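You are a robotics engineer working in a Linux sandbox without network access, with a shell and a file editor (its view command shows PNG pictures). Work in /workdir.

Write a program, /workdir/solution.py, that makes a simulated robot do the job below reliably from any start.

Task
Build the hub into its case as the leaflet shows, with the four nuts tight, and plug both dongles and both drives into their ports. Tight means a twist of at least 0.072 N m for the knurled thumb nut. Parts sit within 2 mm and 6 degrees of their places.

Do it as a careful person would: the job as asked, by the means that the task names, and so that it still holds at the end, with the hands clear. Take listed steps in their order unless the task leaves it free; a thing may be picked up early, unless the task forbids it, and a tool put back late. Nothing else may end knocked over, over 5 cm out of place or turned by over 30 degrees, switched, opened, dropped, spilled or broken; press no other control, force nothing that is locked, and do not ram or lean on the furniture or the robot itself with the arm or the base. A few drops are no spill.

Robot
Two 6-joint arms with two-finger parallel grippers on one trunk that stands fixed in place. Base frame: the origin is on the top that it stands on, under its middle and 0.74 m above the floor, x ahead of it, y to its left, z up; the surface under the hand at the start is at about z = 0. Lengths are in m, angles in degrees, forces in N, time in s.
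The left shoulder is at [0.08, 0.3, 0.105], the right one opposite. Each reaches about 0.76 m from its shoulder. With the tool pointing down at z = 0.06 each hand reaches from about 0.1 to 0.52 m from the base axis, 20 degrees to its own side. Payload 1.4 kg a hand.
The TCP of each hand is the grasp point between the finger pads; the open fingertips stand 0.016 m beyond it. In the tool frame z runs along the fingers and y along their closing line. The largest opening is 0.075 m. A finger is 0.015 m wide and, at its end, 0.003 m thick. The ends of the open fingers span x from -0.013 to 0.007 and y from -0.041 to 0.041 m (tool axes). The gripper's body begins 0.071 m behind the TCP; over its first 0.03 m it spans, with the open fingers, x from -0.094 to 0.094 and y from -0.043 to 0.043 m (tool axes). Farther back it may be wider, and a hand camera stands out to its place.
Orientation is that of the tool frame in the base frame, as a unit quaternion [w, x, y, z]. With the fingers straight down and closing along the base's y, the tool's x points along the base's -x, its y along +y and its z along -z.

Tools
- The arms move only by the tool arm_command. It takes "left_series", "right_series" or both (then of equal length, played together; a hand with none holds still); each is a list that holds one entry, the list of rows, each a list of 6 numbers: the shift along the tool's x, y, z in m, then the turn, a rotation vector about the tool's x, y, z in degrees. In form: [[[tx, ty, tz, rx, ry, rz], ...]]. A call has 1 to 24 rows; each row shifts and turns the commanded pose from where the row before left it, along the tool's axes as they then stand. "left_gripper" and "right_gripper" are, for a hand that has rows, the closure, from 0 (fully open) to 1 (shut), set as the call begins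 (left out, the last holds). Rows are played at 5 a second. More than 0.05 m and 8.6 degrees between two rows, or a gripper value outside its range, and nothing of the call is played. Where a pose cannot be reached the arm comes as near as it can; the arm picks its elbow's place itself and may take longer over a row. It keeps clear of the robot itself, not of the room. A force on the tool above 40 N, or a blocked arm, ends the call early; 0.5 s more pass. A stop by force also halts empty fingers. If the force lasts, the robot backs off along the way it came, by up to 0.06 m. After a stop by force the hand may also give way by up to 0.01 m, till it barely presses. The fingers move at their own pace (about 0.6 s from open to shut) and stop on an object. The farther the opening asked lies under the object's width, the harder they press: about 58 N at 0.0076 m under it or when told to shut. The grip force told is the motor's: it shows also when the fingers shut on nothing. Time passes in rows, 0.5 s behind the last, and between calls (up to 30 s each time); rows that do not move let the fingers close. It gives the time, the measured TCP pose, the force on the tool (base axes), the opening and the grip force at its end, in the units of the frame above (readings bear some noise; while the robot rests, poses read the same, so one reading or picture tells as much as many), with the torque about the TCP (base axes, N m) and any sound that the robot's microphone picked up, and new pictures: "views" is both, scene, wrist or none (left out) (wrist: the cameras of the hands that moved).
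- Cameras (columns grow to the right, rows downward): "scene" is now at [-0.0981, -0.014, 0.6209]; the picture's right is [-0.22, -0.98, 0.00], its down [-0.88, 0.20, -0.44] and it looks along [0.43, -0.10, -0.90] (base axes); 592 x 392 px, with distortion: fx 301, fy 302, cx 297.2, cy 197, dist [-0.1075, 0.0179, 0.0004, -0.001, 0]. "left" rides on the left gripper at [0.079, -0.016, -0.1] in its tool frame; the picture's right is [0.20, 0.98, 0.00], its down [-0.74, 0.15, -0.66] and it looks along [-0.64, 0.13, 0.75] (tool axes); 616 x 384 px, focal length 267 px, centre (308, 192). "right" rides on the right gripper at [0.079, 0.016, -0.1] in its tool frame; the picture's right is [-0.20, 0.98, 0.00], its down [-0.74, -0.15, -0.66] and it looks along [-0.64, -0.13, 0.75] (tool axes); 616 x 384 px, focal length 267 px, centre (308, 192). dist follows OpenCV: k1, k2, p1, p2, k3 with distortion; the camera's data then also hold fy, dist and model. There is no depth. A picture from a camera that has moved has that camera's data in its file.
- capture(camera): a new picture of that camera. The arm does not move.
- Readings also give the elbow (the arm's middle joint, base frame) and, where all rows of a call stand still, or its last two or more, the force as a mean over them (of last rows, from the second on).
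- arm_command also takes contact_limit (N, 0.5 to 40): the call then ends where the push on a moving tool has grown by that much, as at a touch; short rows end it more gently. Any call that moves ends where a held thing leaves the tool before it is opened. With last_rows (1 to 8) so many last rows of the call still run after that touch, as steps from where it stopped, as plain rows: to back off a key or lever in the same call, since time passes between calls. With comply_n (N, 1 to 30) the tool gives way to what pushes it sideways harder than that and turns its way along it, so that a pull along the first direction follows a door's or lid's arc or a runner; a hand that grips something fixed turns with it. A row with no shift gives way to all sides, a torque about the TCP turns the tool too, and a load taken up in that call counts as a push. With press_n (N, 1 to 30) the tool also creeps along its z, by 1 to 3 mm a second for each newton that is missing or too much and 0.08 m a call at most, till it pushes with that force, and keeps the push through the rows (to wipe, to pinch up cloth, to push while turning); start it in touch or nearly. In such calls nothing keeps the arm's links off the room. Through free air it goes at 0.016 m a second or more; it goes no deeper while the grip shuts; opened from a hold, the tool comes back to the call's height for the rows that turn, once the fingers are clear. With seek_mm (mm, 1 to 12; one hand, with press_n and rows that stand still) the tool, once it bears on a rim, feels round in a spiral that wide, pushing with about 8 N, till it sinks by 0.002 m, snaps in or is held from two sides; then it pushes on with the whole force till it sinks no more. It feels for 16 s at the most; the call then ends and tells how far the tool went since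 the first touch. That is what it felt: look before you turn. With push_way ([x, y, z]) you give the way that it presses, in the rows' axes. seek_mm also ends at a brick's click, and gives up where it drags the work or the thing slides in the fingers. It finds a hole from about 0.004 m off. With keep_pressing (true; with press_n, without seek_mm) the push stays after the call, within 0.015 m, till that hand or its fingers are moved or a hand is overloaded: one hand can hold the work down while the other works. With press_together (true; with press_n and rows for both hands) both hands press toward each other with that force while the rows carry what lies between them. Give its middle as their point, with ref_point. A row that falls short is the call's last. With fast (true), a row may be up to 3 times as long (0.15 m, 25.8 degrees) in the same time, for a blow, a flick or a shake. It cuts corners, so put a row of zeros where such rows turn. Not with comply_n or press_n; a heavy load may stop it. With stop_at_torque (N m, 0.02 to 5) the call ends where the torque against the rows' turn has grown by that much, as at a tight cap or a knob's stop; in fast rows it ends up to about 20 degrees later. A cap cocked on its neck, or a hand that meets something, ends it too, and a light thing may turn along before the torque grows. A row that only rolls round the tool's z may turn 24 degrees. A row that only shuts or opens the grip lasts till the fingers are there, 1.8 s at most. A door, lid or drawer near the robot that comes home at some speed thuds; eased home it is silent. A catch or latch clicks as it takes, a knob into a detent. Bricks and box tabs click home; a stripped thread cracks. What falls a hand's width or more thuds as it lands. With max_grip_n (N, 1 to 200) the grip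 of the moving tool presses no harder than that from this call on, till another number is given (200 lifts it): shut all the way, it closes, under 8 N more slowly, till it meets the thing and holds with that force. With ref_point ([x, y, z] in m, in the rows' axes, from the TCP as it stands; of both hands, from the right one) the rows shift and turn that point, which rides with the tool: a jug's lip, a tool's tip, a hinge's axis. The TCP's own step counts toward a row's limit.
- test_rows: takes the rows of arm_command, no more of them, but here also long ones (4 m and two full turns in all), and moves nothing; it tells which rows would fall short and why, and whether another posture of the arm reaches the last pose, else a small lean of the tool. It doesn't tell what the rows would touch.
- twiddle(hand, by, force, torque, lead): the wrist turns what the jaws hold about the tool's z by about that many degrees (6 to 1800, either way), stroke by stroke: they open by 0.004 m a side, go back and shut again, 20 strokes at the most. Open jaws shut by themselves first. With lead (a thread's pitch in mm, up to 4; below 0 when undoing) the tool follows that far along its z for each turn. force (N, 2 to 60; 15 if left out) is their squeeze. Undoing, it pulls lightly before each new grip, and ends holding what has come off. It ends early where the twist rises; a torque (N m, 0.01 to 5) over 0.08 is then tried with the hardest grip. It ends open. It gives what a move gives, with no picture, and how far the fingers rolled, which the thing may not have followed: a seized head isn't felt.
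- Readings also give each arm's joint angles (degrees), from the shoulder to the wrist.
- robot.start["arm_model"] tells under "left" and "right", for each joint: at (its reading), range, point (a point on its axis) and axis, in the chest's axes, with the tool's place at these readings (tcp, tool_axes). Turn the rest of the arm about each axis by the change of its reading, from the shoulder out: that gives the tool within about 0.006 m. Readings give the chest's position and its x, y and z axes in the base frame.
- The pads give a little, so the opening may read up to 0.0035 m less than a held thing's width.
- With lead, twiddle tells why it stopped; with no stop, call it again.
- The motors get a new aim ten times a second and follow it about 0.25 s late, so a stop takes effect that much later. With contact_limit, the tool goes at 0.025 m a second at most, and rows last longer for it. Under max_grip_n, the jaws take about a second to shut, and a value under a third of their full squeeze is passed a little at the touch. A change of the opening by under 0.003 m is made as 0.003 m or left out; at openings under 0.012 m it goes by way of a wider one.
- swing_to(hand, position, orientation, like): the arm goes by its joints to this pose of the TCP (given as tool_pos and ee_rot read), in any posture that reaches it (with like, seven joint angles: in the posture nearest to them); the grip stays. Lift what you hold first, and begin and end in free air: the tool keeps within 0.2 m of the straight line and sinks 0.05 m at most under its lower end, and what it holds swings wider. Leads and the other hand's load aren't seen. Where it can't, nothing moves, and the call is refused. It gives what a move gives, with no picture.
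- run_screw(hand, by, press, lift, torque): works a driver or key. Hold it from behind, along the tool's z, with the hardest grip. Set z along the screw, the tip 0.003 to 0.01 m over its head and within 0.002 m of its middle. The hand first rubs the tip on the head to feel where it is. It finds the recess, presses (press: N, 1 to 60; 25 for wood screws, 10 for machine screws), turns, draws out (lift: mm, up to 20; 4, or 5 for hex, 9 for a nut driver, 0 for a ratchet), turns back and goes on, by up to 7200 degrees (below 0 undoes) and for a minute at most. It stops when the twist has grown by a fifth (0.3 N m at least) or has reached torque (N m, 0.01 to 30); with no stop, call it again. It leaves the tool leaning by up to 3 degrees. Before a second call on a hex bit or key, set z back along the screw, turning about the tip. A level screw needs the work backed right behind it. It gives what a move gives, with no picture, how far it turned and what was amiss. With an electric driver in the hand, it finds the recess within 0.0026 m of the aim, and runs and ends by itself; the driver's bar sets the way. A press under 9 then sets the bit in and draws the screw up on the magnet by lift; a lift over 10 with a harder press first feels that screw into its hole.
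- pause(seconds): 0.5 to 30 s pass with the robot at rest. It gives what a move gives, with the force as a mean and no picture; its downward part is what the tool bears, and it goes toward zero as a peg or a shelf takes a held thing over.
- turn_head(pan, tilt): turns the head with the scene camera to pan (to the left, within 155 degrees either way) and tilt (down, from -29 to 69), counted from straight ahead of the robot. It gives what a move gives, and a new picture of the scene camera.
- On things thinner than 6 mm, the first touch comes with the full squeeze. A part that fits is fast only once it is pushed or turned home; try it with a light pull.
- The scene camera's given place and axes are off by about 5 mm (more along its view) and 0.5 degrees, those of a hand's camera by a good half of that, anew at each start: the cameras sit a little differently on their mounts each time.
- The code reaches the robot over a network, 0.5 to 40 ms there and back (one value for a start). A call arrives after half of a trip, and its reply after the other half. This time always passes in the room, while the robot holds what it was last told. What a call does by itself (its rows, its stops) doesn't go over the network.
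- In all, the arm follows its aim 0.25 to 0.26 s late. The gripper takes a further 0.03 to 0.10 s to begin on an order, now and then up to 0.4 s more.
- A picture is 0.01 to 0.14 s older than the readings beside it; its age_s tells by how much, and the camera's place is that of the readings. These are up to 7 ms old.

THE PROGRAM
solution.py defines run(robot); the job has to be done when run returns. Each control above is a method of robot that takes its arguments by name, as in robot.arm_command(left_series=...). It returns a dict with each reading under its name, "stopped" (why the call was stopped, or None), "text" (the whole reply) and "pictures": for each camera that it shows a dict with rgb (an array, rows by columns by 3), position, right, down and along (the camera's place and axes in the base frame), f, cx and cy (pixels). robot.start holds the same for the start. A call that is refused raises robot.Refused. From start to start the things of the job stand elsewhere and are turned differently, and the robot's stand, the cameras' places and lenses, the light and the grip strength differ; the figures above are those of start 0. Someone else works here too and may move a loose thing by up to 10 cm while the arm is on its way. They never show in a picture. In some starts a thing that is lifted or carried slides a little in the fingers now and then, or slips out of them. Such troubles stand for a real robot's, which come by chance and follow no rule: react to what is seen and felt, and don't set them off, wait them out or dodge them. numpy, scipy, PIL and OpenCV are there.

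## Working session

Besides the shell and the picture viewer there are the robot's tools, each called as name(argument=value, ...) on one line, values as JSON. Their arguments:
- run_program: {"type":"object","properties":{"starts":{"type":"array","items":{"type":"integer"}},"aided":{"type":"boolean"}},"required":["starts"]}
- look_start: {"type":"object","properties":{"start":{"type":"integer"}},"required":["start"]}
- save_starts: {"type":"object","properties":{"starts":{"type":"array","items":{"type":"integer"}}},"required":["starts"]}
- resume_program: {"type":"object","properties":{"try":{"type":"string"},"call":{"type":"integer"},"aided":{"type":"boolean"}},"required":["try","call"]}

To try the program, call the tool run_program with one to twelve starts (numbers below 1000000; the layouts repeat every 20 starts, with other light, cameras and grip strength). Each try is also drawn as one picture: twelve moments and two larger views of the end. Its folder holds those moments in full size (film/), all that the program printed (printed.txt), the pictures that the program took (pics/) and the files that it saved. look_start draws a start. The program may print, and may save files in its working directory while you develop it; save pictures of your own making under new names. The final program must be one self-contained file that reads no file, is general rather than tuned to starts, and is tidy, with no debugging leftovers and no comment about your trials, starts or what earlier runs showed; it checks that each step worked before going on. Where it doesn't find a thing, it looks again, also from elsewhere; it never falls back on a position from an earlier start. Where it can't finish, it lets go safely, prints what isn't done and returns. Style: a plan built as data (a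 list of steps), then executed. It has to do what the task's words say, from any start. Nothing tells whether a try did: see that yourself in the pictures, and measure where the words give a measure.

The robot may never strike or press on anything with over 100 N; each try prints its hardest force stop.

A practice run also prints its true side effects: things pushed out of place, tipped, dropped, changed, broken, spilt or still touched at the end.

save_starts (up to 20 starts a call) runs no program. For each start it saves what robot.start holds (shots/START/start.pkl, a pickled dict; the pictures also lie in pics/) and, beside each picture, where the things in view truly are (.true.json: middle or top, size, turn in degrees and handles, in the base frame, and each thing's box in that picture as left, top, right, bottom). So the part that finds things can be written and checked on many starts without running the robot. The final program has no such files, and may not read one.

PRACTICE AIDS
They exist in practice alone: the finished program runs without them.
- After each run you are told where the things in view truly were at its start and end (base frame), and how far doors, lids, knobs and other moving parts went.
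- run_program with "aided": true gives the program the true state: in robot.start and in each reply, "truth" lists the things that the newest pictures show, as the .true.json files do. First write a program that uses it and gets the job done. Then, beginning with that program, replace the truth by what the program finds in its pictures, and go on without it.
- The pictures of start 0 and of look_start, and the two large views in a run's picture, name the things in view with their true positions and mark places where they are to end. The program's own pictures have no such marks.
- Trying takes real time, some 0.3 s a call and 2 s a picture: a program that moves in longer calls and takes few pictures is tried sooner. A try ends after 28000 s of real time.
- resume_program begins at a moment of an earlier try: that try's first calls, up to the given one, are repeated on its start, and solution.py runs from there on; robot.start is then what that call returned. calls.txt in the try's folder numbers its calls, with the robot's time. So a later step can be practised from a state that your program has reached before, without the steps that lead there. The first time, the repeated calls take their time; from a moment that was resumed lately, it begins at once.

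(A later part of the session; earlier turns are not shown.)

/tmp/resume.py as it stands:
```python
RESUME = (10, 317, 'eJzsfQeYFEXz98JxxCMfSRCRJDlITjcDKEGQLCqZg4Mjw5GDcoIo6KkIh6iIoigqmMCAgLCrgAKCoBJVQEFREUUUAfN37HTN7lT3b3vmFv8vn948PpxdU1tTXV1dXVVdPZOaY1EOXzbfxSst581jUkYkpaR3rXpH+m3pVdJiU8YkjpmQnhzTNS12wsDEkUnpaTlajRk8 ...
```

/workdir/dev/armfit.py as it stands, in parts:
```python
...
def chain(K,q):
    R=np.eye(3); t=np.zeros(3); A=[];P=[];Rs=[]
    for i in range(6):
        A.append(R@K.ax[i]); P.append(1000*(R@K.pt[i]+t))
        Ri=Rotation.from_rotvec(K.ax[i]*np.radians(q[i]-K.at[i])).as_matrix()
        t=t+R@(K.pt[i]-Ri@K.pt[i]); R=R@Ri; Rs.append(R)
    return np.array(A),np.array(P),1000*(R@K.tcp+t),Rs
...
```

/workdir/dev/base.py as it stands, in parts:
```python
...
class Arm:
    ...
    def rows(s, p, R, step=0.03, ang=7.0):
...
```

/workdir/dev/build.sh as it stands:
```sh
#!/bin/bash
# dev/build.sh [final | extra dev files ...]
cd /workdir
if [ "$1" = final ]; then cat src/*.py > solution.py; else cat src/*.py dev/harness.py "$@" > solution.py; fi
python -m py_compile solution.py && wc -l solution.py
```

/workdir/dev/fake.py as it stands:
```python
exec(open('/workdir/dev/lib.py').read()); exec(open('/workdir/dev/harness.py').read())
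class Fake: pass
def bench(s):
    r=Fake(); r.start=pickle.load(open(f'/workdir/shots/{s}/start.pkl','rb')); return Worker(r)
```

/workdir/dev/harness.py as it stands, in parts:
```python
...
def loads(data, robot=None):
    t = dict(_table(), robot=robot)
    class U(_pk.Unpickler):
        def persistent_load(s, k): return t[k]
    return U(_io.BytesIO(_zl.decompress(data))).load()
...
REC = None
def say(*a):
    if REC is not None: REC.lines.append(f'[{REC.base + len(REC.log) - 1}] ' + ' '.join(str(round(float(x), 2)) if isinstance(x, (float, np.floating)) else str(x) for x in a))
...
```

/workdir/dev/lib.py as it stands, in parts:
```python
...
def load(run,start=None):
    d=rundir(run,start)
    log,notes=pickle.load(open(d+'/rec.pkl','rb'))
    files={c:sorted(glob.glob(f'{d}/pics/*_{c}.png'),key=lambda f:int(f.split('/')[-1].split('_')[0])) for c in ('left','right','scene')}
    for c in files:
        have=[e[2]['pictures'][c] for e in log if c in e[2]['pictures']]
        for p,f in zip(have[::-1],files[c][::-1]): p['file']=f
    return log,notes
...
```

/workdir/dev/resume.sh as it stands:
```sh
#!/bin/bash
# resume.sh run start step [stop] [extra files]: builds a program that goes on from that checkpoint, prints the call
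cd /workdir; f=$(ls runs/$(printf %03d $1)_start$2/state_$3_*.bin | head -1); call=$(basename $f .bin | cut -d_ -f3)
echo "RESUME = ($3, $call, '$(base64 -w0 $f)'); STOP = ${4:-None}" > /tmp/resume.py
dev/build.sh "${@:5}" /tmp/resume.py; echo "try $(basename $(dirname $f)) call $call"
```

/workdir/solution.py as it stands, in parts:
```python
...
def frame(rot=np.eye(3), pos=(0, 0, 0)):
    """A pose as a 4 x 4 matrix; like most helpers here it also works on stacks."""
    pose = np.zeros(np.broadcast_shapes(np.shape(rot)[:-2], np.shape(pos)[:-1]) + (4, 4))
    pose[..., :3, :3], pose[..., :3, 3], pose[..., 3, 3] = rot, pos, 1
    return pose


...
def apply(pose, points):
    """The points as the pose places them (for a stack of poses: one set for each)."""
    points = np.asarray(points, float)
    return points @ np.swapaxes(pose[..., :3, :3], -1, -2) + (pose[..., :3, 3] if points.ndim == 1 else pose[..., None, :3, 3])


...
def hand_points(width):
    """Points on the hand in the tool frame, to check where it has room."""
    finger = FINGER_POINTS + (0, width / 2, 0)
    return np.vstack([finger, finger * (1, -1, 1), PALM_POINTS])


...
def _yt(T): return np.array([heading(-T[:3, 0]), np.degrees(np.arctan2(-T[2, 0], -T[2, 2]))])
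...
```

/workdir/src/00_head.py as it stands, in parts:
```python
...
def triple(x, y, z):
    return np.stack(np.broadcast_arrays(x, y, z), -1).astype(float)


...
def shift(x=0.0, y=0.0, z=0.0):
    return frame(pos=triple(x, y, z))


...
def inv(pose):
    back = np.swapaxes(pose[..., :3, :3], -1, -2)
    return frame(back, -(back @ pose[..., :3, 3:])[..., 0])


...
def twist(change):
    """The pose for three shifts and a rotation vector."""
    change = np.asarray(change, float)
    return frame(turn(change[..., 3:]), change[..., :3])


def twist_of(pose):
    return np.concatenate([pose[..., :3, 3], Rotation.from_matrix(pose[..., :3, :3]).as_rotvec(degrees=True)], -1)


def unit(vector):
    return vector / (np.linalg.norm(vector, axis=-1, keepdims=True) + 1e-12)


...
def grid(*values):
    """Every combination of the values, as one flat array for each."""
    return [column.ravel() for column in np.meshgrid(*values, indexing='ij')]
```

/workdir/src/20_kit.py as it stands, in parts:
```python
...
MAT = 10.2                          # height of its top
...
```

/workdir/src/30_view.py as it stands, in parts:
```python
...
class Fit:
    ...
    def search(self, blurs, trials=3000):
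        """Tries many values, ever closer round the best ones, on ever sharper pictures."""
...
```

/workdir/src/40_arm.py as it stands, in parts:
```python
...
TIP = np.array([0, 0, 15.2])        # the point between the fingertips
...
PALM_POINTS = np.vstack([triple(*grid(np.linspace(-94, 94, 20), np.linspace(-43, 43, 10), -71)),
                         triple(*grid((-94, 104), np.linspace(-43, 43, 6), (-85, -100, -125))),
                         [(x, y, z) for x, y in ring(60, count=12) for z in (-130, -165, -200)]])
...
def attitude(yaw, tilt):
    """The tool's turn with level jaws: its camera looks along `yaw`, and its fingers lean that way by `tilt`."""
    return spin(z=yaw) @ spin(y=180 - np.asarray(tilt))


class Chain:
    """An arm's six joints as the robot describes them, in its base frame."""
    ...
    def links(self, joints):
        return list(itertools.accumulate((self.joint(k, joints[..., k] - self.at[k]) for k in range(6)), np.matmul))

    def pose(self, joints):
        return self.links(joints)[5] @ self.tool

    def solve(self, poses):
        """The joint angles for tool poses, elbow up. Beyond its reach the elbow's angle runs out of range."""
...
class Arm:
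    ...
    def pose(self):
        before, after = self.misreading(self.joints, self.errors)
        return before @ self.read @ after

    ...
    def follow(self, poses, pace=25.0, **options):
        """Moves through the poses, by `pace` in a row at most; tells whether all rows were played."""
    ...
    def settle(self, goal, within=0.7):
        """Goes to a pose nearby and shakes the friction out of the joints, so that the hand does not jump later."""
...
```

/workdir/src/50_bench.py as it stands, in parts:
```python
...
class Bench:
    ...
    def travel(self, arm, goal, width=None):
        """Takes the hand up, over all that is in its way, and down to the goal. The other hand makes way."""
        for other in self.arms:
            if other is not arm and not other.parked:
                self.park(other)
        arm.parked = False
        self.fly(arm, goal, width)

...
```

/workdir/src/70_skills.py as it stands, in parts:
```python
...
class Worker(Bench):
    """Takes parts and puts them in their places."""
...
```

resume_program(try="014_start7", call=317, aided=true)

```text
start 7: the program ran to its end; ended at 1029 s after 204 calls; force stops 0; side effects: none; picture: runs/021_start7/film.png
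truly, at the start (base frame, m): soldered hub middle [0.371, 0.13, 0.028], turned -90.0 degrees; case cover middle [0.371, -0.14, 0.026], turned -90.0 degrees; knurled thumb nut middle [0.451, 0.207, 0.015], turned -100.0 degrees; short dongle middle [0.449, 0.105, 0.023], turned -90.0 degrees; long drive middle [0.437, -0.16, 0.023], turned -90.0 degrees; short dongle middle [0.449, -0.115, 0.023], turned -90.0 degrees; long drive middle [0.437, 0.15, 0.023], turned -90.0 degrees; yellow towel middle [0.361, 0.381, 0.022], its own corners [[0.413, 0.492, 0.007], [0.317, 0.48, 0.001], [0.3, 0.423, 0.009], [0.439, 0.289, 0.001]], 20% lying open; teal t-shirt middle [0.318, -0.579, 0.046], its own corners (two of the hem, then the upper outer ends) [[0.219, -0.536, 0.002], [0.251, -0.555, 0.001], [0.221, -0.619, 0.03], [0.221, -0.604, 0.004]], the middle of its top edge [0.376, -0.6, 0.078], 12% lying open; case bottom middle [0.361, -0.005, 0.043], turned -90.0 degrees; case kit board middle [0.371, -0.005, 0.015], turned -90.0 degrees; hub case leaflet middle [0.643, -0.021, 0.133], turned -89.0 degrees
truly, at the end (base frame, m): soldered hub middle [0.362, -0.005, 0.044], turned -90.0 degrees; case cover middle [0.362, -0.005, 0.055], turned -90.0 degrees; long spacer middle [0.385, -0.028, 0.047], turned 21.0 degrees; short spacer middle [0.338, -0.028, 0.036], turned -136.0 degrees; long spacer middle [0.385, 0.019, 0.047], turned -116.0 degrees; long spacer middle [0.338, 0.018, 0.047], turned 4.0 degrees; long spacer middle [0.338, -0.028, 0.047], turned -82.0 degrees; knurled thumb nut middle [0.379, 0.038, 0.015], turned 64.0 degrees; knurled thumb nut middle [0.338, 0.019, 0.061], turned -166.0 degrees; knurled thumb nut middle [0.406, 0.003, 0.015],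 turned -61.0 degrees; knurled thumb nut middle [0.338, -0.028, 0.061], turned -94.0 degrees; short dongle middle [0.449, 0.105, 0.023], turned -90.0 degrees; long drive middle [0.437, -0.16, 0.023], turned -90.0 degrees; short dongle middle [0.449, -0.115, 0.023], turned -90.0 degrees; long drive middle [0.437, 0.15, 0.023], turned -90.0 degrees; case bottom middle [0.361, -0.005, 0.043], turned -90.0 degrees
[521] ENDED the nut is not where it was
[521] cpu 8.72
```

```bash
cd /workdir && grep -v "look\|approached\|load\|grip [0-9]\|regrip\|CHECK" runs/021_start7/log.txt | cut -c1-150 | grep -v "stroke [1-8] True" | head -70
```

```text
[317] STEP 10 screw nut [-23.4 -23.4  29.1]
[317]   pick nut left [ 80.   212.    14.75] lean 0.0 yaw,tilt [-15.   0.] -> [-33.4 -23.4  60.6] [60.  0.] merit -6.73
[320]     locate nut note 1 True share 0.89 n 50 [ 79.7  211.75  14.75] [-0.3  -0.25  0.    0.    0.    0.  ]
[333]    peck [0. 0.] [0.83 0.49 1.18] [ 4.83 -4.57  6.1 ]
[334]    blocked, sunk [0.43 0.85 0.44] [ 0.1  -0.13 -0.06]
[335] stroke 0 True 168.76 [ 3.23 -4.18  2.3 ] [0.04, 0.07, 0.08]
[399] stroke 9 True 168.73 [ 5.26 -8.36  2.1 ] [-0.01, -0.12, 0.09]
[407]    ! arm_command stopped in row 11 (left hand): the torque grew by the amount asked; the commanded pose is now the measured one ['stopped in row
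[407] stroke 10 False 74.61 [ 2.62 -2.68  1.  ] [-0.05, -0.02, -0.07]
[414]    ! arm_command stopped in row 3 (left hand): the torque grew by the amount asked; the commanded pose is now the measured one ['stopped in row 
[414] stroke 11 False 7.1 [ 2.02 -2.79  2.5 ] [0.04, -0.04, -0.07]
[417] STEP 11 screw nut [-23.4  23.4  29.1]
[417]   pick nut left [65.   47.   14.75] lean 0.0 yaw,tilt [30.  0.] -> [-33.4  23.4  60.6] [60.  0.] merit -6.56
[419]     locate nut note 21 True share 0.85 n 51 [64.67 46.64 14.75] [-0.33 -0.36  0.    0.    0.    0.  ]
[432]    peck [0. 0.] [-0.18  0.06  1.57] [ 1.11 -1.79  3.8 ]
[433]    blocked, sunk [0.51 0.32 1.03] [ 0.01 -0.33 -0.22]
[434] stroke 0 True 167.42 [ 4.03 -4.77  3.7 ] [-0.12, -0.08, 0.11]
[501] stroke 9 True 166.98 [ 2.22 -3.08  1.1 ] [-0.13, -0.11, 0.09]
[508]    ! arm_command stopped in row 10 (left hand): the torque grew by the amount asked; the commanded pose is now the measured one ['stopped in row
[508] stroke 10 False 66.83 [ 2.82 -2.98  1.4 ] [0.0, 0.04, -0.08]
[514]    ! arm_command stopped in row 3 (left hand): the torque grew by the amount asked; the commanded pose is now the measured one ['stopped in row 
[514] stroke 11 False 5.5 [ 4.72 -2.17  2.  ] [0.04, -0.04, -0.15]
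[517] STEP 12 screw nut [ 23.4 -23.4  29.1]
[517]   pick nut right [35.    8.   14.75] lean 0.0 yaw,tilt [-0.  0.] -> [ 13.4 -23.4  60.6] [-75.   0.] merit -13.22
[521]     locate nut note 41 False share 0.0 n 0 [35.    8.   14.75] [0. 0. 0. 0. 0. 0.]
[521]   TROUBLE in pick : the nut is not where it was
[521] ENDED the nut is not where it was
[521] cpu 8.72
```

```bash
cd /workdir && cat > /tmp/m.py <<'EOF'
exec(open('/workdir/dev/fake.py').read())
for s in (1,3,5,9,11,13):
    log,notes=load(15,s)
    for i,(n,a,r) in enumerate(log):
        k=[k for k in r if 'would meet' in k]
        if k:
            side='right' if 'right_series' in a else 'left'
            w,x,y,z=r[side+'_ee_rot']; T=frame(Rotation.from_quat([x,y,z,w]).as_matrix(),1000*np.array(r[side+'_tool_pos']))
            P=apply(T,hand_points(0)); j=np.linalg.norm(P[:,:2],axis=1).argmin()
            print(s,i,side,k[0][:150],r[k[0]],T[:3,3],_yt(T),'nearest',hand_points(0)[j],P[j],r[side+'_elbow'])
EOF
python /tmp/m.py; grep -l test_rows old/* dev/* runs/*/solution.py 2>/dev/null | head -3; grep -h -m2 "test_rows" runs/00*/calls.txt | head -3
```

```text
runs/003_start0/solution.py
9 10.6 s test_rows
```

```bash
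cd /workdir && grep -h "would meet" runs/015_*/log.txt | cut -c1-330; sed -i "s/k=\[k for k in r if 'would meet' in k\]/k=[k for k in r if 'would meet' in k+str(r[k]) and k not in ('text','truth')]/" /tmp/m.py; python /tmp/m.py; grep -n -B3 -A3 test_rows runs/003_start0/solution.py | head -30; grep -i -A3 "fall\|reach" runs/003_start0/printed.txt | head -20 | cut -c1-400
```

```text
[45]    ! arm_command None ["right hand out of reach, approached as far as the arm can: row 17 (row 17: the arm would meet the robot's body; short by 0.002 m and 5.0 degrees)"]
[85]    ! arm_command None ["right hand out of reach, approached as far as the arm can: row 11 (row 11: the arm would meet the robot's body; short by 0.008 m and 1.0 degrees)"]
[76]    ! arm_command None ["right hand out of reach, approached as far as the arm can: row 18 (row 18: the arm would meet the robot's body; short by 0.006 m and 1.0 degrees)"]
[85]    ! arm_command None ["right hand out of reach, approached as far as the arm can: row 13 (row 13: the arm would meet the robot's body; short by 0.007 m and 2.0 degrees)"]
3 76 right right hand out of reach, approached as far as the arm can row 18 (row 18: the arm would meet the robot's body; short by 0.006 m and 1.0 degrees) [ 226.3 -229.1   47.5] [27.76 10.  ] nearest [   0.   60. -200.] [ 165.93 -188.46  243.21] [0.003, -0.3259, 0.356]
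9 85 right right hand out of reach, approached as far as the arm can row 13 (row 13: the arm would meet the robot's body; short by 0.007 m and 2.0 degrees) [ 199.1 -262.5   95.3] [21.68 10.34] nearest [   0.   60. -200.] [ 145.99 -227.04  294.1 ] [-0.044, -0.325, 0.336]
11 45 right right hand out of reach, approached as far as the arm can row 17 (row 17: the arm would meet the robot's body; short by 0.002 m and 5.0 degrees) [ 187.3 -205.   108.7] [-92.07 -35.86] nearest [104. -43. -85.] [ 126.32 -158.78  227.17] [-0.0971, -0.2389, 0.2903]
13 85 right right hand out of reach, approached as far as the arm can row 11 (row 11: the arm would meet the robot's body; short by 0.008 m and 1.0 degrees) [ 182.7 -177.4   44.6] [42.79  9.57] nearest [   0.   60. -200.] [ 113.06 -150.53  239.61] [0.0141, -0.3481, 0.354]
51-    r = L.move([0.35, 0.2, 0.19], DOWN, step=0.015, still=2); print(L.cp, L.err(), short(r))
52-    r = L.move([0.35, 0.1, 0.19], DOWN, step=0.03); print(L.cp, L.err(), short(r))
53-    r = L.move([0.35, 0.2, 0.19], DOWN, step=0.03); print(L.cp, L.err(), short(r))
54:    print(robot.test_rows(left_series=[L.rows([0.5, -0.1, 0.05], DOWN)]))
[0.45 0.18 0.19] (array([ -3.5,  20.7, -13.3]), array([-0.8393,  0.416 ,  1.6098])) clock: 1.6 | left_tool_pos: [0.4465, 0.2007, 0.1767] | left_ee_rot: [0.101, 0.072, 0.992, 0.003] | left_wrist_force: [-3.1, 1.9, -2.2] | left_wrist_torque: [-0.08, -0.2, 0.03] | left_grip_width: 0.0749 | left_finger_force: 0.0 | left_joint angles: [14.8, 32.0, 0.0, 50.4, 86.3, 92.5, 6.2] | left_elbow: [0.2149, 0.25
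dict_keys(['stopped', 'text', 'clock', 'left_tool_pos', 'left_ee_rot', 'left_wrist_force', 'left_wrist_torque', 'left_grip_width', 'left_finger_force', 'left_joint angles', 'left_elbow', 'left hand out of reach, approached as far as the arm can', 'right_tool_pos', 'right_ee_rot', 'right_wrist_force', 'right_wrist_torque', 'right_grip_width', 'right_finger_force', 'right_joint angles', 'right_elbow
(array([ -3.5,  20.7, -13.3]), array([-0.8393,  0.416 ,  1.6098])) [-2.8  1.5 -2.3]
(array([ -3.5,  20.6, -13.3]), array([-0.8393,  0.416 ,  1.6098])) [-2.9  1.  -2.6]
[0.45 0.18 0.19] (array([ -3.5,  20.6, -13.3]), array([-0.8393,  0.416 ,  1.6098])) clock: 4.7 | left_tool_pos: [0.4465, 0.2006, 0.1767] | left_ee_rot: [0.101, 0.072, 0.992, 0.003] | left_wrist_force: [-3.0, 1.2, -2.9] | left_mean force: [-2.9, 1.43, -2.43] | left_wrist_torque: [-0.09, -0.18, 0.01] | left_grip_width: 0.0749 | left_finger_force: 0.0 | left_joint angles: [14.8, 32.0, 0.0, 50.4, 86.3
[0.35 0.1  0.19] (array([ 77.8,  88.3, -19. ]), array([ 0.3444, -8.9546, -6.6586])) clock: 5.6 | left_tool_pos: [0.4278, 0.1883, 0.171] | left_ee_rot: [0.078, 0.058, 0.995, 0.003] | left_wrist_force: [-2.0, 2.2, -1.9] | left_wrist_torque: [-0.06, -0.1, -0.02] | left_grip_width: 0.0749 | left_finger_force: 0.0 | left_joint angles: [16.8, 30.2, 0.0, 54.5, 86.6, 92.4, 10.0] | left_elbow: [0.2059, 0.2
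[0.35 0.2  0.19] (array([ 83.3,  87.2, -16.8]), array([ 0.6884, -8.0319, -6.4255])) clock: 8.0 | left_tool_pos: [0.4333, 0.2872, 0.1732] | left_ee_rot: [0.07, 0.056, 0.996, 0.006] | left_wrist_force: [-0.4, -0.7, -0.9] | left_mean force: [-0.7, -0.91, -0.79] | left_wrist_torque: [0.04, 0.0, 0.0] | left_grip_width: 0.0749 | left_finger_force: 0.1 | left_joint angles: [2.7, 28.0, 0.0, 57.5, 86.5, 90
[0.35 0.1  0.19] (array([ 74. ,  88.6, -16.6]), array([ 0.1148, -8.9546, -6.6586])) clock: 9.3 | left_tool_pos: [0.424, 0.1886, 0.1734] | left_ee_rot: [0.078, 0.058, 0.995, 0.001] | left_wrist_force: [-9.2, 4.8, -5.8] | left_wrist_torque: [-0.09, -0.09, -0.1] | left_grip_width: 0.0749 | left_finger_force: 0.1 | left_joint angles: [16.8, 29.2, 0.0, 55.5, 86.6, 92.1, 10.0] | left_elbow: [0.2029, 0.2
[0.35 0.2  0.19] (array([ 83. ,  87.7, -16.3]), array([ 0.6884, -8.1459, -6.5397])) clock: 10.6 | left_tool_pos: [0.433, 0.2877, 0.1737] | left_ee_rot: [0.071, 0.057, 0.996, 0.006] | left_wrist_force: [-8.2, -0.1, -5.6] | left_wrist_torque: [0.03, -0.08, 0.03] | left_grip_width: 0.0749 | left_finger_force: 0.0 | left_joint angles: [2.6, 27.8, 0.0, 57.7, 86.4, 90.6, -3.9] | left_elbow: [0.203, 0.29
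{'stopped': None, 'text': 'left hand would fall short: row 5, 6, 7, 8, 9, 10, 11, 12, 13 (row 5: joint 4 at its end (1 is at the shoulder); short by 0.01 m and 0.0 degrees; no clear posture reaches the last pose from here)', 'left hand would fall short': 'row 5, 6, 7, 8, 9, 10, 11, 12, 13 (row 5: joint 4 at its end (1 is at the shoulder); short by 0.01 m and 0.0 degrees; no clear posture reaches t
```

```bash
cd /workdir && cat > dev/x_selfcol.py <<'EOF'
def dev_run(robot):
    import re
    self = Worker(robot); rng = np.random.default_rng(int(abs(robot.start['left_tool_pos'][0]) * 1e4)); data = []
    for arm in self.arms:
        s = 1 if arm.side == 'left' else -1; C = arm.chain
        def make(p): return shift(*p[:3]) @ attitude(p[3], p[4]) @ frame(pos=-TIP)
        def ok(p):
            j = C.solve(make(p)); return np.minimum(j - C.range[:, 0] - (0, 0, 12, 0, 8, 0), C.range[:, 1] - j - (0, 0, 15, 0, 8, 0)).min() > 3 and 0 < p[2] < 200 and abs(p[4]) < 42 and 60 < p[0] < 330 and -120 < s * p[1] < 400
        for trial in range(220):
            while True:
                p = rng.uniform((180, -50, 0, -150, -40), (320, 350, 130, 150, 40)) * (1, s, 1, 1, 1)
                if ok(p) and np.hypot(p[0] - 80, p[1] - s * 300) > 190: break
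            target = np.array([80, s * 300]) if trial % 2 else np.array([0, s * rng.uniform(-50, 100)])
            P = [p]; drift = rng.normal(size=5) * (4, 4, 3, 4, 2); drift[:2] += 9 * unit(target - p[:2])
            for k in range(23):
                q = P[-1] + drift
                if not ok(q): break
                P.append(q)
            T = np.array([make(p) for p in P]); J = C.solve(T)
            mid = C.pose(arm.joints + np.outer([0.25, 0.5, 0.75], J[0] - arm.joints)); T = np.concatenate([mid, T])[:24]
            prev = np.concatenate([arm.read[None], T[:-1]]); rows = twist_of(inv(prev) @ T) * (0.001, 0.001, 0.001, 1, 1, 1)
            try: r = robot._r.test_rows(**{arm.side + '_series': [rows.tolist()]})
            except robot.Refused as e: say('refused', e); continue
            data.append((arm.side, T, r['text']))
    _pk.dump(data, open('selfcol.pkl', 'wb'))
EOF
dev/build.sh dev/x_selfcol.py
```

```text
1376 solution.py
```

run_program(starts=[0,3], aided=true)

```text
start 0: the program ran to its end; ended at 10 s after 440 calls; force stops 0; side effects: none; picture: runs/022_start0/film.png
truly, at the start (base frame, m): soldered hub middle [0.321, 0.18, 0.028], turned -90.0 degrees; case cover middle [0.321, -0.09, 0.026], turned -90.0 degrees; knurled thumb nut middle [0.428, 0.233, 0.015], turned 5.0 degrees; knurled thumb nut middle [0.441, 0.162, 0.015], turned -59.0 degrees; short dongle middle [0.399, 0.155, 0.023], turned -90.0 degrees; long drive middle [0.387, -0.11, 0.023], turned -90.0 degrees; short dongle middle [0.399, -0.065, 0.023], turned -90.0 degrees; long drive middle [0.387, 0.2, 0.023], turned -90.0 degrees; yellow towel middle [0.311, 0.431, 0.022], its own corners [[0.363, 0.542, 0.007], [0.267, 0.53,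 0.001], [0.25, 0.473, 0.009], [0.389, 0.339, 0.001]], 20% lying open; teal t-shirt middle [0.268, -0.529, 0.046], its own corners (two of the hem, then the upper outer ends) [[0.169, -0.486, 0.002], [0.201, -0.505, 0.001], [0.171, -0.569, 0.03], [0.171, -0.554, 0.004]], the middle of its top edge [0.326, -0.55, 0.078], 12% lying open; case bottom middle [0.311, 0.045, 0.043], turned -90.0 degrees; case kit board middle [0.321, 0.045, 0.015], turned -90.0 degrees; hub case leaflet middle [0.593, 0.047, 0.133], turned -91.0 degrees
truly, at the end (base frame, m): soldered hub middle [0.321, 0.18, 0.028], turned -90.0 degrees; case cover middle [0.321, -0.09, 0.026], turned -90.0 degrees; knurled thumb nut middle [0.428, 0.233, 0.015], turned 5.0 degrees; knurled thumb nut middle [0.441, 0.162, 0.015], turned -59.0 degrees; short dongle middle [0.399, 0.155, 0.023], turned -90.0 degrees; long drive middle [0.387, -0.11, 0.023], turned -90.0 degrees; short dongle middle [0.399, -0.065, 0.023], turned -90.0 degrees; long drive middle [0.387, 0.2, 0.023], turned -90.0 degrees; yellow towel middle [0.311, 0.431, 0.022], its own corners [[0.363, 0.542, 0.007], [0.267, 0.53, 0.001], [0.25, 0.473, 0.009], [0.389, 0.339, 0.001]], 20% lying open; teal t-shirt middle [0.268, -0.529, 0.046], its own corners (two of the hem, then the upper outer ends) [[0.169, -0.486, 0.002], [0.201, -0.505, 0.001], [0.171, -0.569, 0.03], [0.171, -0.554, 0.004]], the middle of its top edge [0.326, -0.55, 0.078], 12% lying open; case bottom middle [0.311, 0.045, 0.043], turned -90.0 degrees; case kit board middle [0.321, 0.045, 0.015], turned -90.0 degrees; hub case leaflet middle [0.593, 0.047, 0.133], turned -91.0 degrees
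[0] cpu 2.58

start 3: the program ran to its end; ended at 10 s after 440 calls; force stops 0; side effects: none; picture: runs/022_start3/film.png
truly, at the start (base frame, m): soldered hub middle [0.371, 0.08, 0.028], turned -90.0 degrees; case cover middle [0.371, -0.19, 0.026], turned -90.0 degrees; knurled thumb nut middle [0.389, -0.108, 0.015], turned -18.0 degrees; knurled thumb nut middle [0.366, 0.045, 0.015], turned -178.0 degrees; short dongle middle [0.449, 0.055, 0.023], turned -90.0 degrees; long drive middle [0.437, -0.21, 0.023], turned -90.0 degrees; short dongle middle [0.449, -0.165, 0.023], turned -90.0 degrees; long drive middle [0.437, 0.1, 0.023], turned -90.0 degrees; yellow towel middle [0.361, 0.331, 0.022], its own corners [[0.413, 0.442, 0.007], [0.317, 0.43, 0.001], [0.3, 0.373, 0.009], [0.439, 0.239, 0.001]], 20% lying open; case bottom middle [0.361, -0.055, 0.043], turned -90.0 degrees; case kit board middle [0.371, -0.055, 0.015], turned -90.0 degrees; teal t-shirt middle [0.318, -0.629, 0.046], its own corners (two of the hem, then the upper outer ends) [[0.219, -0.586, 0.002], [0.251, -0.605, 0.001], [0.221, -0.669, 0.03], [0.221, -0.654, 0.004]], the middle of its top edge [0.376, -0.65, 0.078], 12% lying open; hub case leaflet middle [0.64, -0.036, 0.133], turned -89.0 degrees
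truly, at the end (base frame, m): soldered hub middle [0.371, 0.08, 0.028], turned -90.0 degrees; case cover middle [0.371, -0.19, 0.026], turned -90.0 degrees; knurled thumb nut middle [0.389, -0.108, 0.015], turned -18.0 degrees; knurled thumb nut middle [0.366, 0.045, 0.015], turned -178.0 degrees; short dongle middle [0.449, 0.055, 0.023], turned -90.0 degrees; long drive middle [0.437, -0.21, 0.023], turned -90.0 degrees; short dongle middle [0.449, -0.165, 0.023], turned -90.0 degrees; long drive middle [0.437, 0.1, 0.023], turned -90.0 degrees; yellow towel middle [0.361, 0.331, 0.022], its own corners [[0.413, 0.442, 0.007], [0.317, 0.43, 0.001], [0.3, 0.373, 0.009], [0.439, 0.239, 0.001]], 20% lying open; case bottom middle [0.361, -0.055, 0.043], turned -90.0 degrees; case kit board middle [0.371, -0.055, 0.015], turned -90.0 degrees; teal t-shirt middle [0.318, -0.629, 0.046], its own corners (two of the hem, then the upper outer ends) [[0.219, -0.586, 0.002], [0.251, -0.605, 0.001], [0.221, -0.669, 0.03], [0.221, -0.654, 0.004]], the middle of its top edge [0.376, -0.65, 0.078], 12% lying open; hub case leaflet middle [0.64, -0.036, 0.133], turned -89.0 degrees
[0] cpu 2.68
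```

```bash
cd /workdir && cat > /tmp/sc.py <<'EOF'
exec(open('/workdir/dev/fake.py').read())
import re, collections
D=[]; why=collections.Counter()
for s in (0,3):
    w=bench(s); ch={a.side:a.chain for a in w.arms}
    for side,T,text in pickle.load(open(f'/workdir/runs/022_start{s}/selfcol.pkl','rb')):
        m=re.search(r'short: row ([\d, ]+) \(row (\d+): ([^;]*);',text)
        n=len(T)
        if m:
            why[m.group(3)]+=1; k=int(m.group(2))-1
            good=range(3,k); bad=[k] if 'body' in m.group(3) else []
        else: why[text[:40]]+=1; good=range(3,n); bad=[]
        for i,l in [(i,0) for i in good]+[(i,1) for i in bad]:
            C=ch[side]; J=C.solve(T[i]); L=C.links(J); P=np.array([apply(l_,p) for l_,p in zip(L,C.points)])
            D.append((side,T[i],J,P,l,i))
print(why); print(ch['left'].points, ch['left'].range)
pickle.dump(D,open('/tmp/D.pkl','wb'))
def seg(P,a,b):
    t=np.clip(((P-a)@(b-a))/((b-a)@(b-a)),0,1); return np.linalg.norm(P-a-t[:,None]*(b-a),axis=1)
for side,T,J,P,l,i in [d for d in D if d[4]][::9]:
    H=apply(T,hand_points(75)); 
    print(side[0],i,T[:3,3].round(),_yt(T).round(),J.round(),'mast',np.linalg.norm(H[:,:2],axis=1).min().round(),'upper',seg(H,P[1],P[2]).min().round(),'base',seg(H,P[0]*(1,1,0),P[1]).min().round())
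EOF
python /tmp/sc.py
```

```text
Counter({'every row is in reach': 720, "the arm would meet the robot's body": 160})
[[ 59.9 300.   64.2]
 [ 79.9 299.8 105.1]
 [194.8 299.1 342.8]
 [446.9 297.3 349. ]
 [484.7 297.1 274.1]
 [444.4 297.3 239.7]] [[-148.  173.]
 [ -88.  118.]
 [   2.  175.]
 [ -88.   88.]
 [   2.  178.]
 [-118.  118.]]
l 21 [159.  44.  24.] [ 4. 24.] [ 74.   2. 125.  48. 113.  78.] mast 18.0 upper 179.0 base 188.0
l 8 [213. 267.  75.] [116. -26.] [-34. -31. 147.  68.  64.  81.] mast 281.0 upper 61.0 base 61.0
l 15 [207. 281.  35.] [-44.  19.] [  4. -34. 148.  51.  78. -38.] mast 293.0 upper 44.0 base 37.0
l 9 [211. 260.  23.] [-47.  12.] [ 16. -25. 147.  48.  84. -30.] mast 278.0 upper 31.0 base 31.0
l 21 [103. 162.  35.] [-132.   -8.] [ 91. -12. 139.  60.  96. -41.] mast 78.0 upper 69.0 base 69.0
r 9 [ 161. -182.   35.] [73.  8.] [ 52. -21. 142.  52.  87. -21.] mast 170.0 upper 15.0 base 15.0
r 17 [ 130. -178.   60.] [127.  -7.] [ 80. -18. 136.  67.  95. -47.] mast 111.0 upper 68.0 base 68.0
r 21 [ 125. -196.  106.] [85. 32.] [ 41. -53. 140.  69.  68. -39.] mast 173.0 upper 11.0 base 21.0
r 10 [ 175. -241.   21.] [94. 24.] [ 16. -35. 152.  58.  67. -76.] mast 226.0 upper 52.0 base 51.0
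l 14 [159.  25.  77.] [ 2. 37.] [ 83.   2. 115.  59. 127.  84.] mast 7.0 upper 195.0 base 205.0
l 16 [114. 122.  75.] [-147.  -33.] [102.   8. 121.  75. 113. -40.] mast 14.0 upper 108.0 base 120.0
l 14 [205. 166.  69.] [-42.  26.] [ 43. -32. 141.  44.  91.   1.] mast 200.0 upper 41.0 base 41.0
l 6 [156. 150.  48.] [-86.  32.] [ 47. -39. 150.  43.  71. -34.] mast 156.0 upper 33.0 base 33.0
l 21 [110. 193.  45.] [-8. 15.] [ 65. -38. 147.  63. 103.  57.] mast 149.0 upper 39.0 base 39.0
r 6 [ 259. -251.   44.] [13. 38.] [ 14. -42. 155.  29.  90.   1.] mast 254.0 upper 37.0 base 31.0
r 21 [ 132. -213.   51.] [ 54. -10.] [ 52. -13. 136.  67.  90.  -2.] mast 181.0 upper 16.0 base 35.0
r 15 [ 198. -302.   67.] [33. 26.] [-11. -45. 146.  59.  72. -41.] mast 302.0 upper 22.0 base 21.0
r 16 [ 145. -274.   85.] [ 59. -20.] [ 39. -14. 133.  80.  97. -19.] mast 222.0 upper 17.0 base 44.0
```

```bash
cd /workdir && cat > /tmp/sc2.py <<'EOF'
exec(open('/workdir/dev/fake.py').read())
D=pickle.load(open('/tmp/D.pkl','rb'))
T=np.array([d[1] for d in D]); P=np.array([d[3] for d in D]); bad=np.array([d[4] for d in D],bool); sg=np.array([1 if d[0]=='left' else -1 for d in D]); J=np.array([d[2] for d in D])
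print(len(D),bad.sum())
H=apply(T,PALM_POINTS); F=apply(T,hand_points(75)[::3])
dm=np.linalg.norm(F[...,:2],axis=2).min(1)
nearmast=np.linalg.norm(T[:,:2,3],axis=1)<np.linalg.norm(T[:,:2,3]-P[:,0,:2],axis=1)*0.95
print('mast bad',np.sort(dm[bad&(dm<70)]).round())
print('good with mast dist <', [(r,(dm[~bad]<r).sum()) for r in (0,10,20,30,40,50,60)])
b=bad&(dm>45)
# distance to the foot's axis
for name,pts in (('palm',H),('hand',F)):
    d=np.linalg.norm(pts[...,:2]-P[:,None,0,:2],axis=2)
    for top in (80,110,140,170,200,250):
        dd=np.hypot(d,np.maximum(pts[...,2]-top,0)).min(1); r=np.sort(dd[b])
        print(name,top,r[[0,len(r)//2,-5,-3,-2,-1]].round(),'good lost',(dd[~bad]<r[-1]).mean().round(3),(dd[~bad]<r[-3]).mean().round(3))
for z in (0,-40,-80,-120,-160):
  for x in (-30,0,30):
    q=apply(T,np.array([[x,0,z]]))[:,0]
    for top in (60,105,150):
        dd=np.hypot(np.linalg.norm(q[:,:2]-P[:,0,:2],axis=1),np.maximum(q[:,2]-top,0)); r=np.sort(dd[b]); lost=(dd[~bad]<r[-1]).mean()
        if lost<0.25: print('pt',x,z,top,r[[0,len(r)//2,-5,-3,-2,-1]].round(),lost.round(3))
print('elbow',np.percentile(J[b,2],[0,5,50,100]))
EOF
python /tmp/sc2.py
```

```text
9564 160
mast bad [ 3.  5.  6.  6.  6.  6.  7.  7.  8.  9. 10. 11. 14. 17. 17. 17. 18. 18. 20. 24. 24. 29. 29. 30. 34. 34. 35. 35. 35. 37. 38. 40. 40. 42. 44. 48.]
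good with mast dist < [(0, np.int64(0)), (10, np.int64(50)), (20, np.int64(112)), (30, np.int64(184)), (40, np.int64(305)), (50, np.int64(453)), (60, np.int64(628))]
palm 80 [  8.  72. 114. 115. 121. 255.] good lost 0.84 0.131
palm 110 [  1.  57.  97. 105. 108. 252.] good lost 0.851 0.141
palm 140 [  1.  52.  86.  98.  99. 250.] good lost 0.862 0.141
palm 170 [  1.  49.  86.  97.  97. 250.] good lost 0.871 0.155
palm 200 [  1.  49.  86.  97.  97. 250.] good lost 0.876 0.163
palm 250 [  1.  48.  86.  97.  97. 250.] good lost 0.878 0.168
hand 80 [ 15.  65.  93.  98. 109. 255.] good lost 0.86 0.089
hand 110 [ 15.  56.  88.  98. 109. 252.] good lost 0.867 0.122
hand 140 [  5.  52.  86.  98. 109. 251.] good lost 0.875 0.146
hand 170 [  4.  51.  83.  98. 109. 251.] good lost 0.879 0.159
hand 200 [  3.  51.  83.  98. 103. 251.] good lost 0.881 0.165
hand 250 [  2.  49.  83.  98. 102. 251.] good lost 0.883 0.17
elbow [ 98.22 134.03 143.35 155.79]
```

```bash
cd /workdir && cat >> /tmp/sc2.py <<'EOF'
print('-----')
b=bad&(dm>49)
def segd(q,a,c):
    t=np.clip(((q-a)*(c-a)).sum(-1)/np.maximum(((c-a)**2).sum(-1),1e-9),0,1); return np.linalg.norm(q-a-t[...,None]*(c-a),axis=-1)
pts=triple(*grid((-90,-60,-30,0,30,60,90),(0,),np.arange(20,-241,-20))); Q=apply(T,pts)
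foot=P[:,0]*(1,1,0)
parts={'b%d'%z:(foot,foot+(0,0,z)) for z in (0,40,70,100)}; parts['sh']=(P[:,1],P[:,1]); parts['up']=(P[:,1],P[:,2]); parts['bs']=(foot,P[:,1])
C={(k,i):segd(Q[:,i],*v) for k,v in parts.items() for i in range(len(pts))}
for allow in (0.003,0.02):
  left=b.copy(); lost=np.zeros(len(b),bool)
  for _ in range(6):
    sc={k:((d<np.quantile(d[~bad],allow))&left).sum() for k,d in C.items()}; k=max(sc,key=sc.get); r=np.quantile(C[k][~bad],allow)
    left&=~(C[k]<r); lost|=(C[k]<r)&~bad; print(allow,k[0],pts[k[1]],r.round(),sc[k],left.sum(),lost.sum())
    if not left.any(): break
EOF
python /tmp/sc2.py | sed -n '/-----/,$p'
```

```text
-----
0.003 b100 [-30.   0. -60.] 134.0 62 62 29
0.003 b100 [  90.    0. -100.] 78.0 29 33 58
0.003 b0 [ 90.   0. -20.] 98.0 7 26 66
0.003 b0 [-90.   0.  20.] 146.0 6 20 84
0.003 b0 [  90.    0. -100.] 125.0 5 15 101
0.003 b40 [ 90.   0. -20.] 81.0 4 11 109
0.02 up [ -30.    0. -120.] 147.0 91 33 189
0.02 up [  60.    0. -140.] 101.0 29 4 325
0.02 b0 [-30.   0.  20.] 160.0 4 0 414
```

```bash
cd /workdir && cat >> /tmp/sc2.py <<'EOF'
print('=====')
for key in ('b100','b70','b40'):
 for allow in (0.01,0.02):
  left=b.copy(); lost=np.zeros(len(b),bool)
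  for _ in range(5):
    sc={k:((d<np.quantile(d[~bad],allow))&left).sum() for k,d in C.items() if k[0]==key}; k=max(sc,key=sc.get); r=np.quantile(C[k][~bad],allow)
    left&=~(C[k]<r); lost|=(C[k]<r)&~bad; print(allow,k[0],pts[k[1]],r.round(),sc[k],left.sum(),lost.sum())
    if not left.any(): break
EOF
python /tmp/sc2.py | sed -n '/=====/,$p'
```

```text
=====
0.01 b100 [-30.   0. -80.] 148.0 77 47 95
0.01 b100 [  60.    0. -100.] 107.0 38 9 162
0.01 b100 [-60.   0.  20.] 146.0 4 5 215
0.01 b100 [ -60.    0. -240.] 222.0 2 3 279
0.01 b100 [-90.   0.  20.] 152.0 0 3 302
0.02 b100 [ -30.    0. -120.] 168.0 89 35 189
0.02 b100 [  60.    0. -120.] 121.0 27 8 310
0.02 b100 [-90.   0.  20.] 167.0 6 2 441
0.02 b100 [-90.   0.  20.] 167.0 0 2 441
0.02 b100 [-90.   0.  20.] 167.0 0 2 441
0.01 b70 [-30.   0. -60.] 152.0 75 49 95
0.01 b70 [ 90.   0. -80.] 99.0 41 8 177
0.01 b70 [-60.   0.  20.] 146.0 3 5 223
0.01 b70 [ -60.    0. -240.] 244.0 2 3 290
0.01 b70 [-90.   0.  20.] 153.0 0 3 310
0.02 b70 [-30.   0. -80.] 167.0 87 37 189
0.02 b70 [  90.    0. -100.] 114.0 34 3 342
0.02 b70 [-90.   0.  20.] 167.0 1 2 448
0.02 b70 [-90.   0.  20.] 167.0 0 2 448
0.02 b70 [-90.   0.  20.] 167.0 0 2 448
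0.01 b40 [-30.   0. -60.] 166.0 76 48 95
0.01 b40 [ 90.   0. -60.] 106.0 41 7 173
0.01 b40 [-60.   0.  20.] 148.0 2 5 227
0.01 b40 [ -60.    0. -240.] 267.0 1 4 296
0.01 b40 [-30.   0.  20.] 141.0 1 3 316
0.02 b40 [-30.   0. -80.] 182.0 87 37 189
0.02 b40 [ 90.   0. -80.] 123.0 33 4 341
0.02 b40 [  0.   0. -20.] 148.0 4 0 420
```

```bash
cd /workdir && cat > /tmp/k.py <<'EOF'
exec(open('/workdir/dev/fake.py').read())
def rd(r,side):
    w,x,y,z=r[side+'_ee_rot']; return frame(Rotation.from_quat([x,y,z,w]).as_matrix(),1000*np.array(r[side+'_tool_pos']))
def jac(C,q):
    L=C.links(q); T=L[5]@C.tool; ax=np.array([l[:3,:3]@a for l,a in zip(L,C.axes)]); pt=np.array([apply(l,p) for l,p in zip(L,C.points)])
    return np.c_[np.cross(ax,T[:3,3]-pt)/1000,ax]
for run,s in ((14,7),(14,0),(15,3)):
  log,_=load(run,s)
  for side in ('left','right'):
    C=Chain(log[0][2],side); cmd=rd(log[0][2],side); X=[];Y=[]
    for n,a,r in log[1:]:
        if n!='arm_command' or side+'_series' not in a: continue
        for row in a[side+'_series'][0]: cmd=cmd@twist(np.array(row)*(1e3,1e3,1e3,1,1,1))
        if r['stopped'] or any('reach' in k for k in r): break
        q=C.solve(rd(r,side)); X.append(C.solve(cmd)-q); Y.append(jac(C,q)@np.r_[r[side+'_wrist_force'],r[side+'_wrist_torque']])
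    X=np.array(X);Y=np.array(Y)
    if len(X)<10: continue
    dX=np.diff(X,axis=0); dY=np.diff(Y,axis=0); k=np.abs(dX).max(1)<3
    print(run,s,side,len(X),'K Nm/rad',np.array([-np.degrees((dX[k,j]@dY[k,j])/(dX[k,j]@dX[k,j])) for j in range(6)]),'corr',np.array([np.corrcoef(dX[k,j],dY[k,j])[0,1] for j in range(6)]),'\n   tau sd',Y.std(0),'mean',Y.mean(0),'dq sd',X.std(0),'mean',X.mean(0))
EOF
python /tmp/k.py
```

```text
14 7 left 193 K Nm/rad [ 49.58  70.59 103.28 -52.6    3.34  -3.98] corr [-0.3  -0.45 -0.64  0.47 -0.07  0.09] 
   tau sd [0.39 0.72 1.05 0.69 0.16 0.11] mean [ 0.1  -0.13 -0.22 -0.11 -0.05 -0.01] dq sd [ 1.26  4.67  7.46  3.99  0.73 18.32] mean [ 0.07 -1.68  2.74 -1.54  0.3   4.97]
14 7 right 130 K Nm/rad [ 45.94  48.17  82.33 -48.23  -5.37   0.78] corr [-0.31 -0.34 -0.5   0.39  0.14 -0.03] 
   tau sd [0.24 0.59 0.88 0.56 0.11 0.07] mean [ 0.06 -0.19 -0.18 -0.04 -0.03  0.02] dq sd [0.13 0.27 0.34 0.29 0.24 0.2 ] mean [-0.07  0.08  0.02 -0.05 -0.03  0.  ]
14 0 left 110 K Nm/rad [ -0.27  50.64 102.21 -31.87  14.24  -3.07] corr [ 0.   -0.49 -0.45  0.22 -0.28  0.13] 
   tau sd [0.26 0.5  0.92 0.56 0.13 0.08] mean [-0.04 -0.13 -0.16 -0.04  0.02  0.  ] dq sd [0.13 0.31 0.28 0.28 0.18 0.22] mean [-0.01  0.17  0.07 -0.15 -0.04  0.04]
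14 0 right 58 K Nm/rad [ 46.82  22.63  96.04 -46.15   5.19  -7.71] corr [-0.28 -0.17 -0.46  0.28 -0.08  0.18] 
   tau sd [0.38 0.54 1.06 0.7  0.15 0.12] mean [ 0.02 -0.16 -0.26 -0.14 -0.    0.01] dq sd [0.17 0.29 0.33 0.28 0.19 0.24] mean [-0.01  0.13 -0.05 -0.04 -0.09 -0.02]
15 3 left 22 K Nm/rad [ 30.95 -11.6   76.42 -52.15   3.88  -6.22] corr [-0.21  0.11 -0.32  0.26 -0.14  0.27] 
   tau sd [0.42 0.52 1.22 0.87 0.14 0.12] mean [ 0.04 -0.03 -0.12 -0.08 -0.02  0.03] dq sd [0.2  0.36 0.37 0.29 0.29 0.28] mean [-0.02 -0.09 -0.01 -0.08 -0.    0.  ]
15 3 right 24 K Nm/rad [-18.75 -33.58  43.82  -7.99  -0.33   1.12] corr [ 0.15  0.34 -0.22  0.04  0.01 -0.07] 
   tau sd [0.41 0.39 0.9  0.67 0.14 0.11] mean [ 0.18 -0.25 -0.87 -0.58 -0.02 -0.02] dq sd [0.2  0.22 0.29 0.28 0.27 0.29] mean [-0.04 -0.25  0.34 -0.27 -0.03 -0.02]
```

```bash
cd /workdir && cat > dev/x_stiff.py <<'EOF'
def dev_run(robot):
    first, REC.base, data = RESUME; self = loads(_b64.b64decode(data), robot); out = []
    for arm in self.arms:
        s = 1 if arm.side == 'left' else -1
        for x, y, yaw, tilt in ((-60, 70, -50, 10), (70, 70, -90, 25)):
            P = shift(x, s * y, MAT) @ attitude(s * yaw, tilt) @ frame(pos=-TIP)
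            self.travel(arm, shift(z=10) @ P, width=0); arm.settle(shift(z=5) @ P)
            base = arm.chain.solve(arm.command) - arm.joints
            for d in ((0, 0, -3), (0, 0, -8), (0, 0, -14), (4, 0, -14), (-4, 0, -14), (0, 4, -14), (0, -4, -14), (0, 0, -20), (0, 0, -8)):
                if not arm.follow([shift(*d) @ P] * 2, pace=3): break
                r = REC.log[-1][2]
                out.append((arm.side, arm.joints, arm.chain.solve(arm.command) - arm.joints - base, r[arm.side + '_wrist_force'], r[arm.side + '_wrist_torque'], d))
            arm.follow([shift(z=15) @ P], pace=5)
    _pk.dump(out, open('stiff.pkl', 'wb'))
EOF
dev/resume.sh 20 7 12 12 dev/x_stiff.py
```

```text
1366 solution.py
try 020_start7 call 538
```

resume_program(try="020_start7", call=538, aided=true)

```text
start 7: the program ran to its end; ended at 1148 s after 56 calls; force stops 0; side effects: none; picture: runs/023_start7/film.png
truly, at the start (base frame, m): soldered hub middle [0.371, 0.13, 0.028], turned -90.0 degrees; case cover middle [0.371, -0.14, 0.026], turned -90.0 degrees; knurled thumb nut middle [0.451, 0.207, 0.015], turned -100.0 degrees; short dongle middle [0.449, 0.105, 0.023], turned -90.0 degrees; long drive middle [0.437, -0.16, 0.023], turned -90.0 degrees; short dongle middle [0.449, -0.115, 0.023], turned -90.0 degrees; long drive middle [0.437, 0.15, 0.023], turned -90.0 degrees; yellow towel middle [0.361, 0.381, 0.022], its own corners [[0.413, 0.492, 0.007], [0.317, 0.48, 0.001], [0.3, 0.423, 0.009], [0.439, 0.289, 0.001]], 20% lying open; teal t-shirt middle [0.318, -0.579, 0.046], its own corners (two of the hem, then the upper outer ends) [[0.219, -0.536, 0.002], [0.251, -0.555, 0.001], [0.221, -0.619, 0.03], [0.221, -0.604, 0.004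]], the middle of its top edge [0.376, -0.6, 0.078], 12% lying open; case bottom middle [0.361, -0.005, 0.043], turned -90.0 degrees; case kit board middle [0.371, -0.005, 0.015], turned -90.0 degrees; hub case leaflet middle [0.643, -0.021, 0.133], turned -89.0 degrees
truly, at the end (base frame, m): soldered hub middle [0.361, -0.005, 0.044], turned -91.0 degrees; case cover middle [0.361, -0.005, 0.055], turned -91.0 degrees; short spacer middle [0.385, 0.018, 0.036], turned -51.0 degrees; long spacer middle [0.384, -0.029, 0.047], turned 19.0 degrees; short spacer middle [0.338, -0.028, 0.036], turned -137.0 degrees; long spacer middle [0.385, 0.018, 0.047], turned -113.0 degrees; short spacer middle [0.384, -0.029, 0.036], turned -142.0 degrees; long spacer middle [0.339, 0.019, 0.047], turned 3.0 degrees; short spacer middle [0.339, 0.019, 0.036], turned -27.0 degrees; long spacer middle [0.338, -0.028, 0.047], turned -85.0 degrees; knurled thumb nut middle [0.379, 0.038, 0.015], turned 64.0 degrees; knurled thumb nut middle [0.338, 0.019, 0.061], turned 128.0 degrees; knurled thumb nut middle [0.406, 0.003, 0.015], turned -61.0 degrees; knurled thumb nut middle [0.338, -0.028, 0.061], turned -157.0 degrees; short dongle middle [0.449, 0.105, 0.023], turned -90.0 degrees; long drive middle [0.437, -0.16, 0.023], turned -90.0 degrees
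[594] cpu 0.82
```

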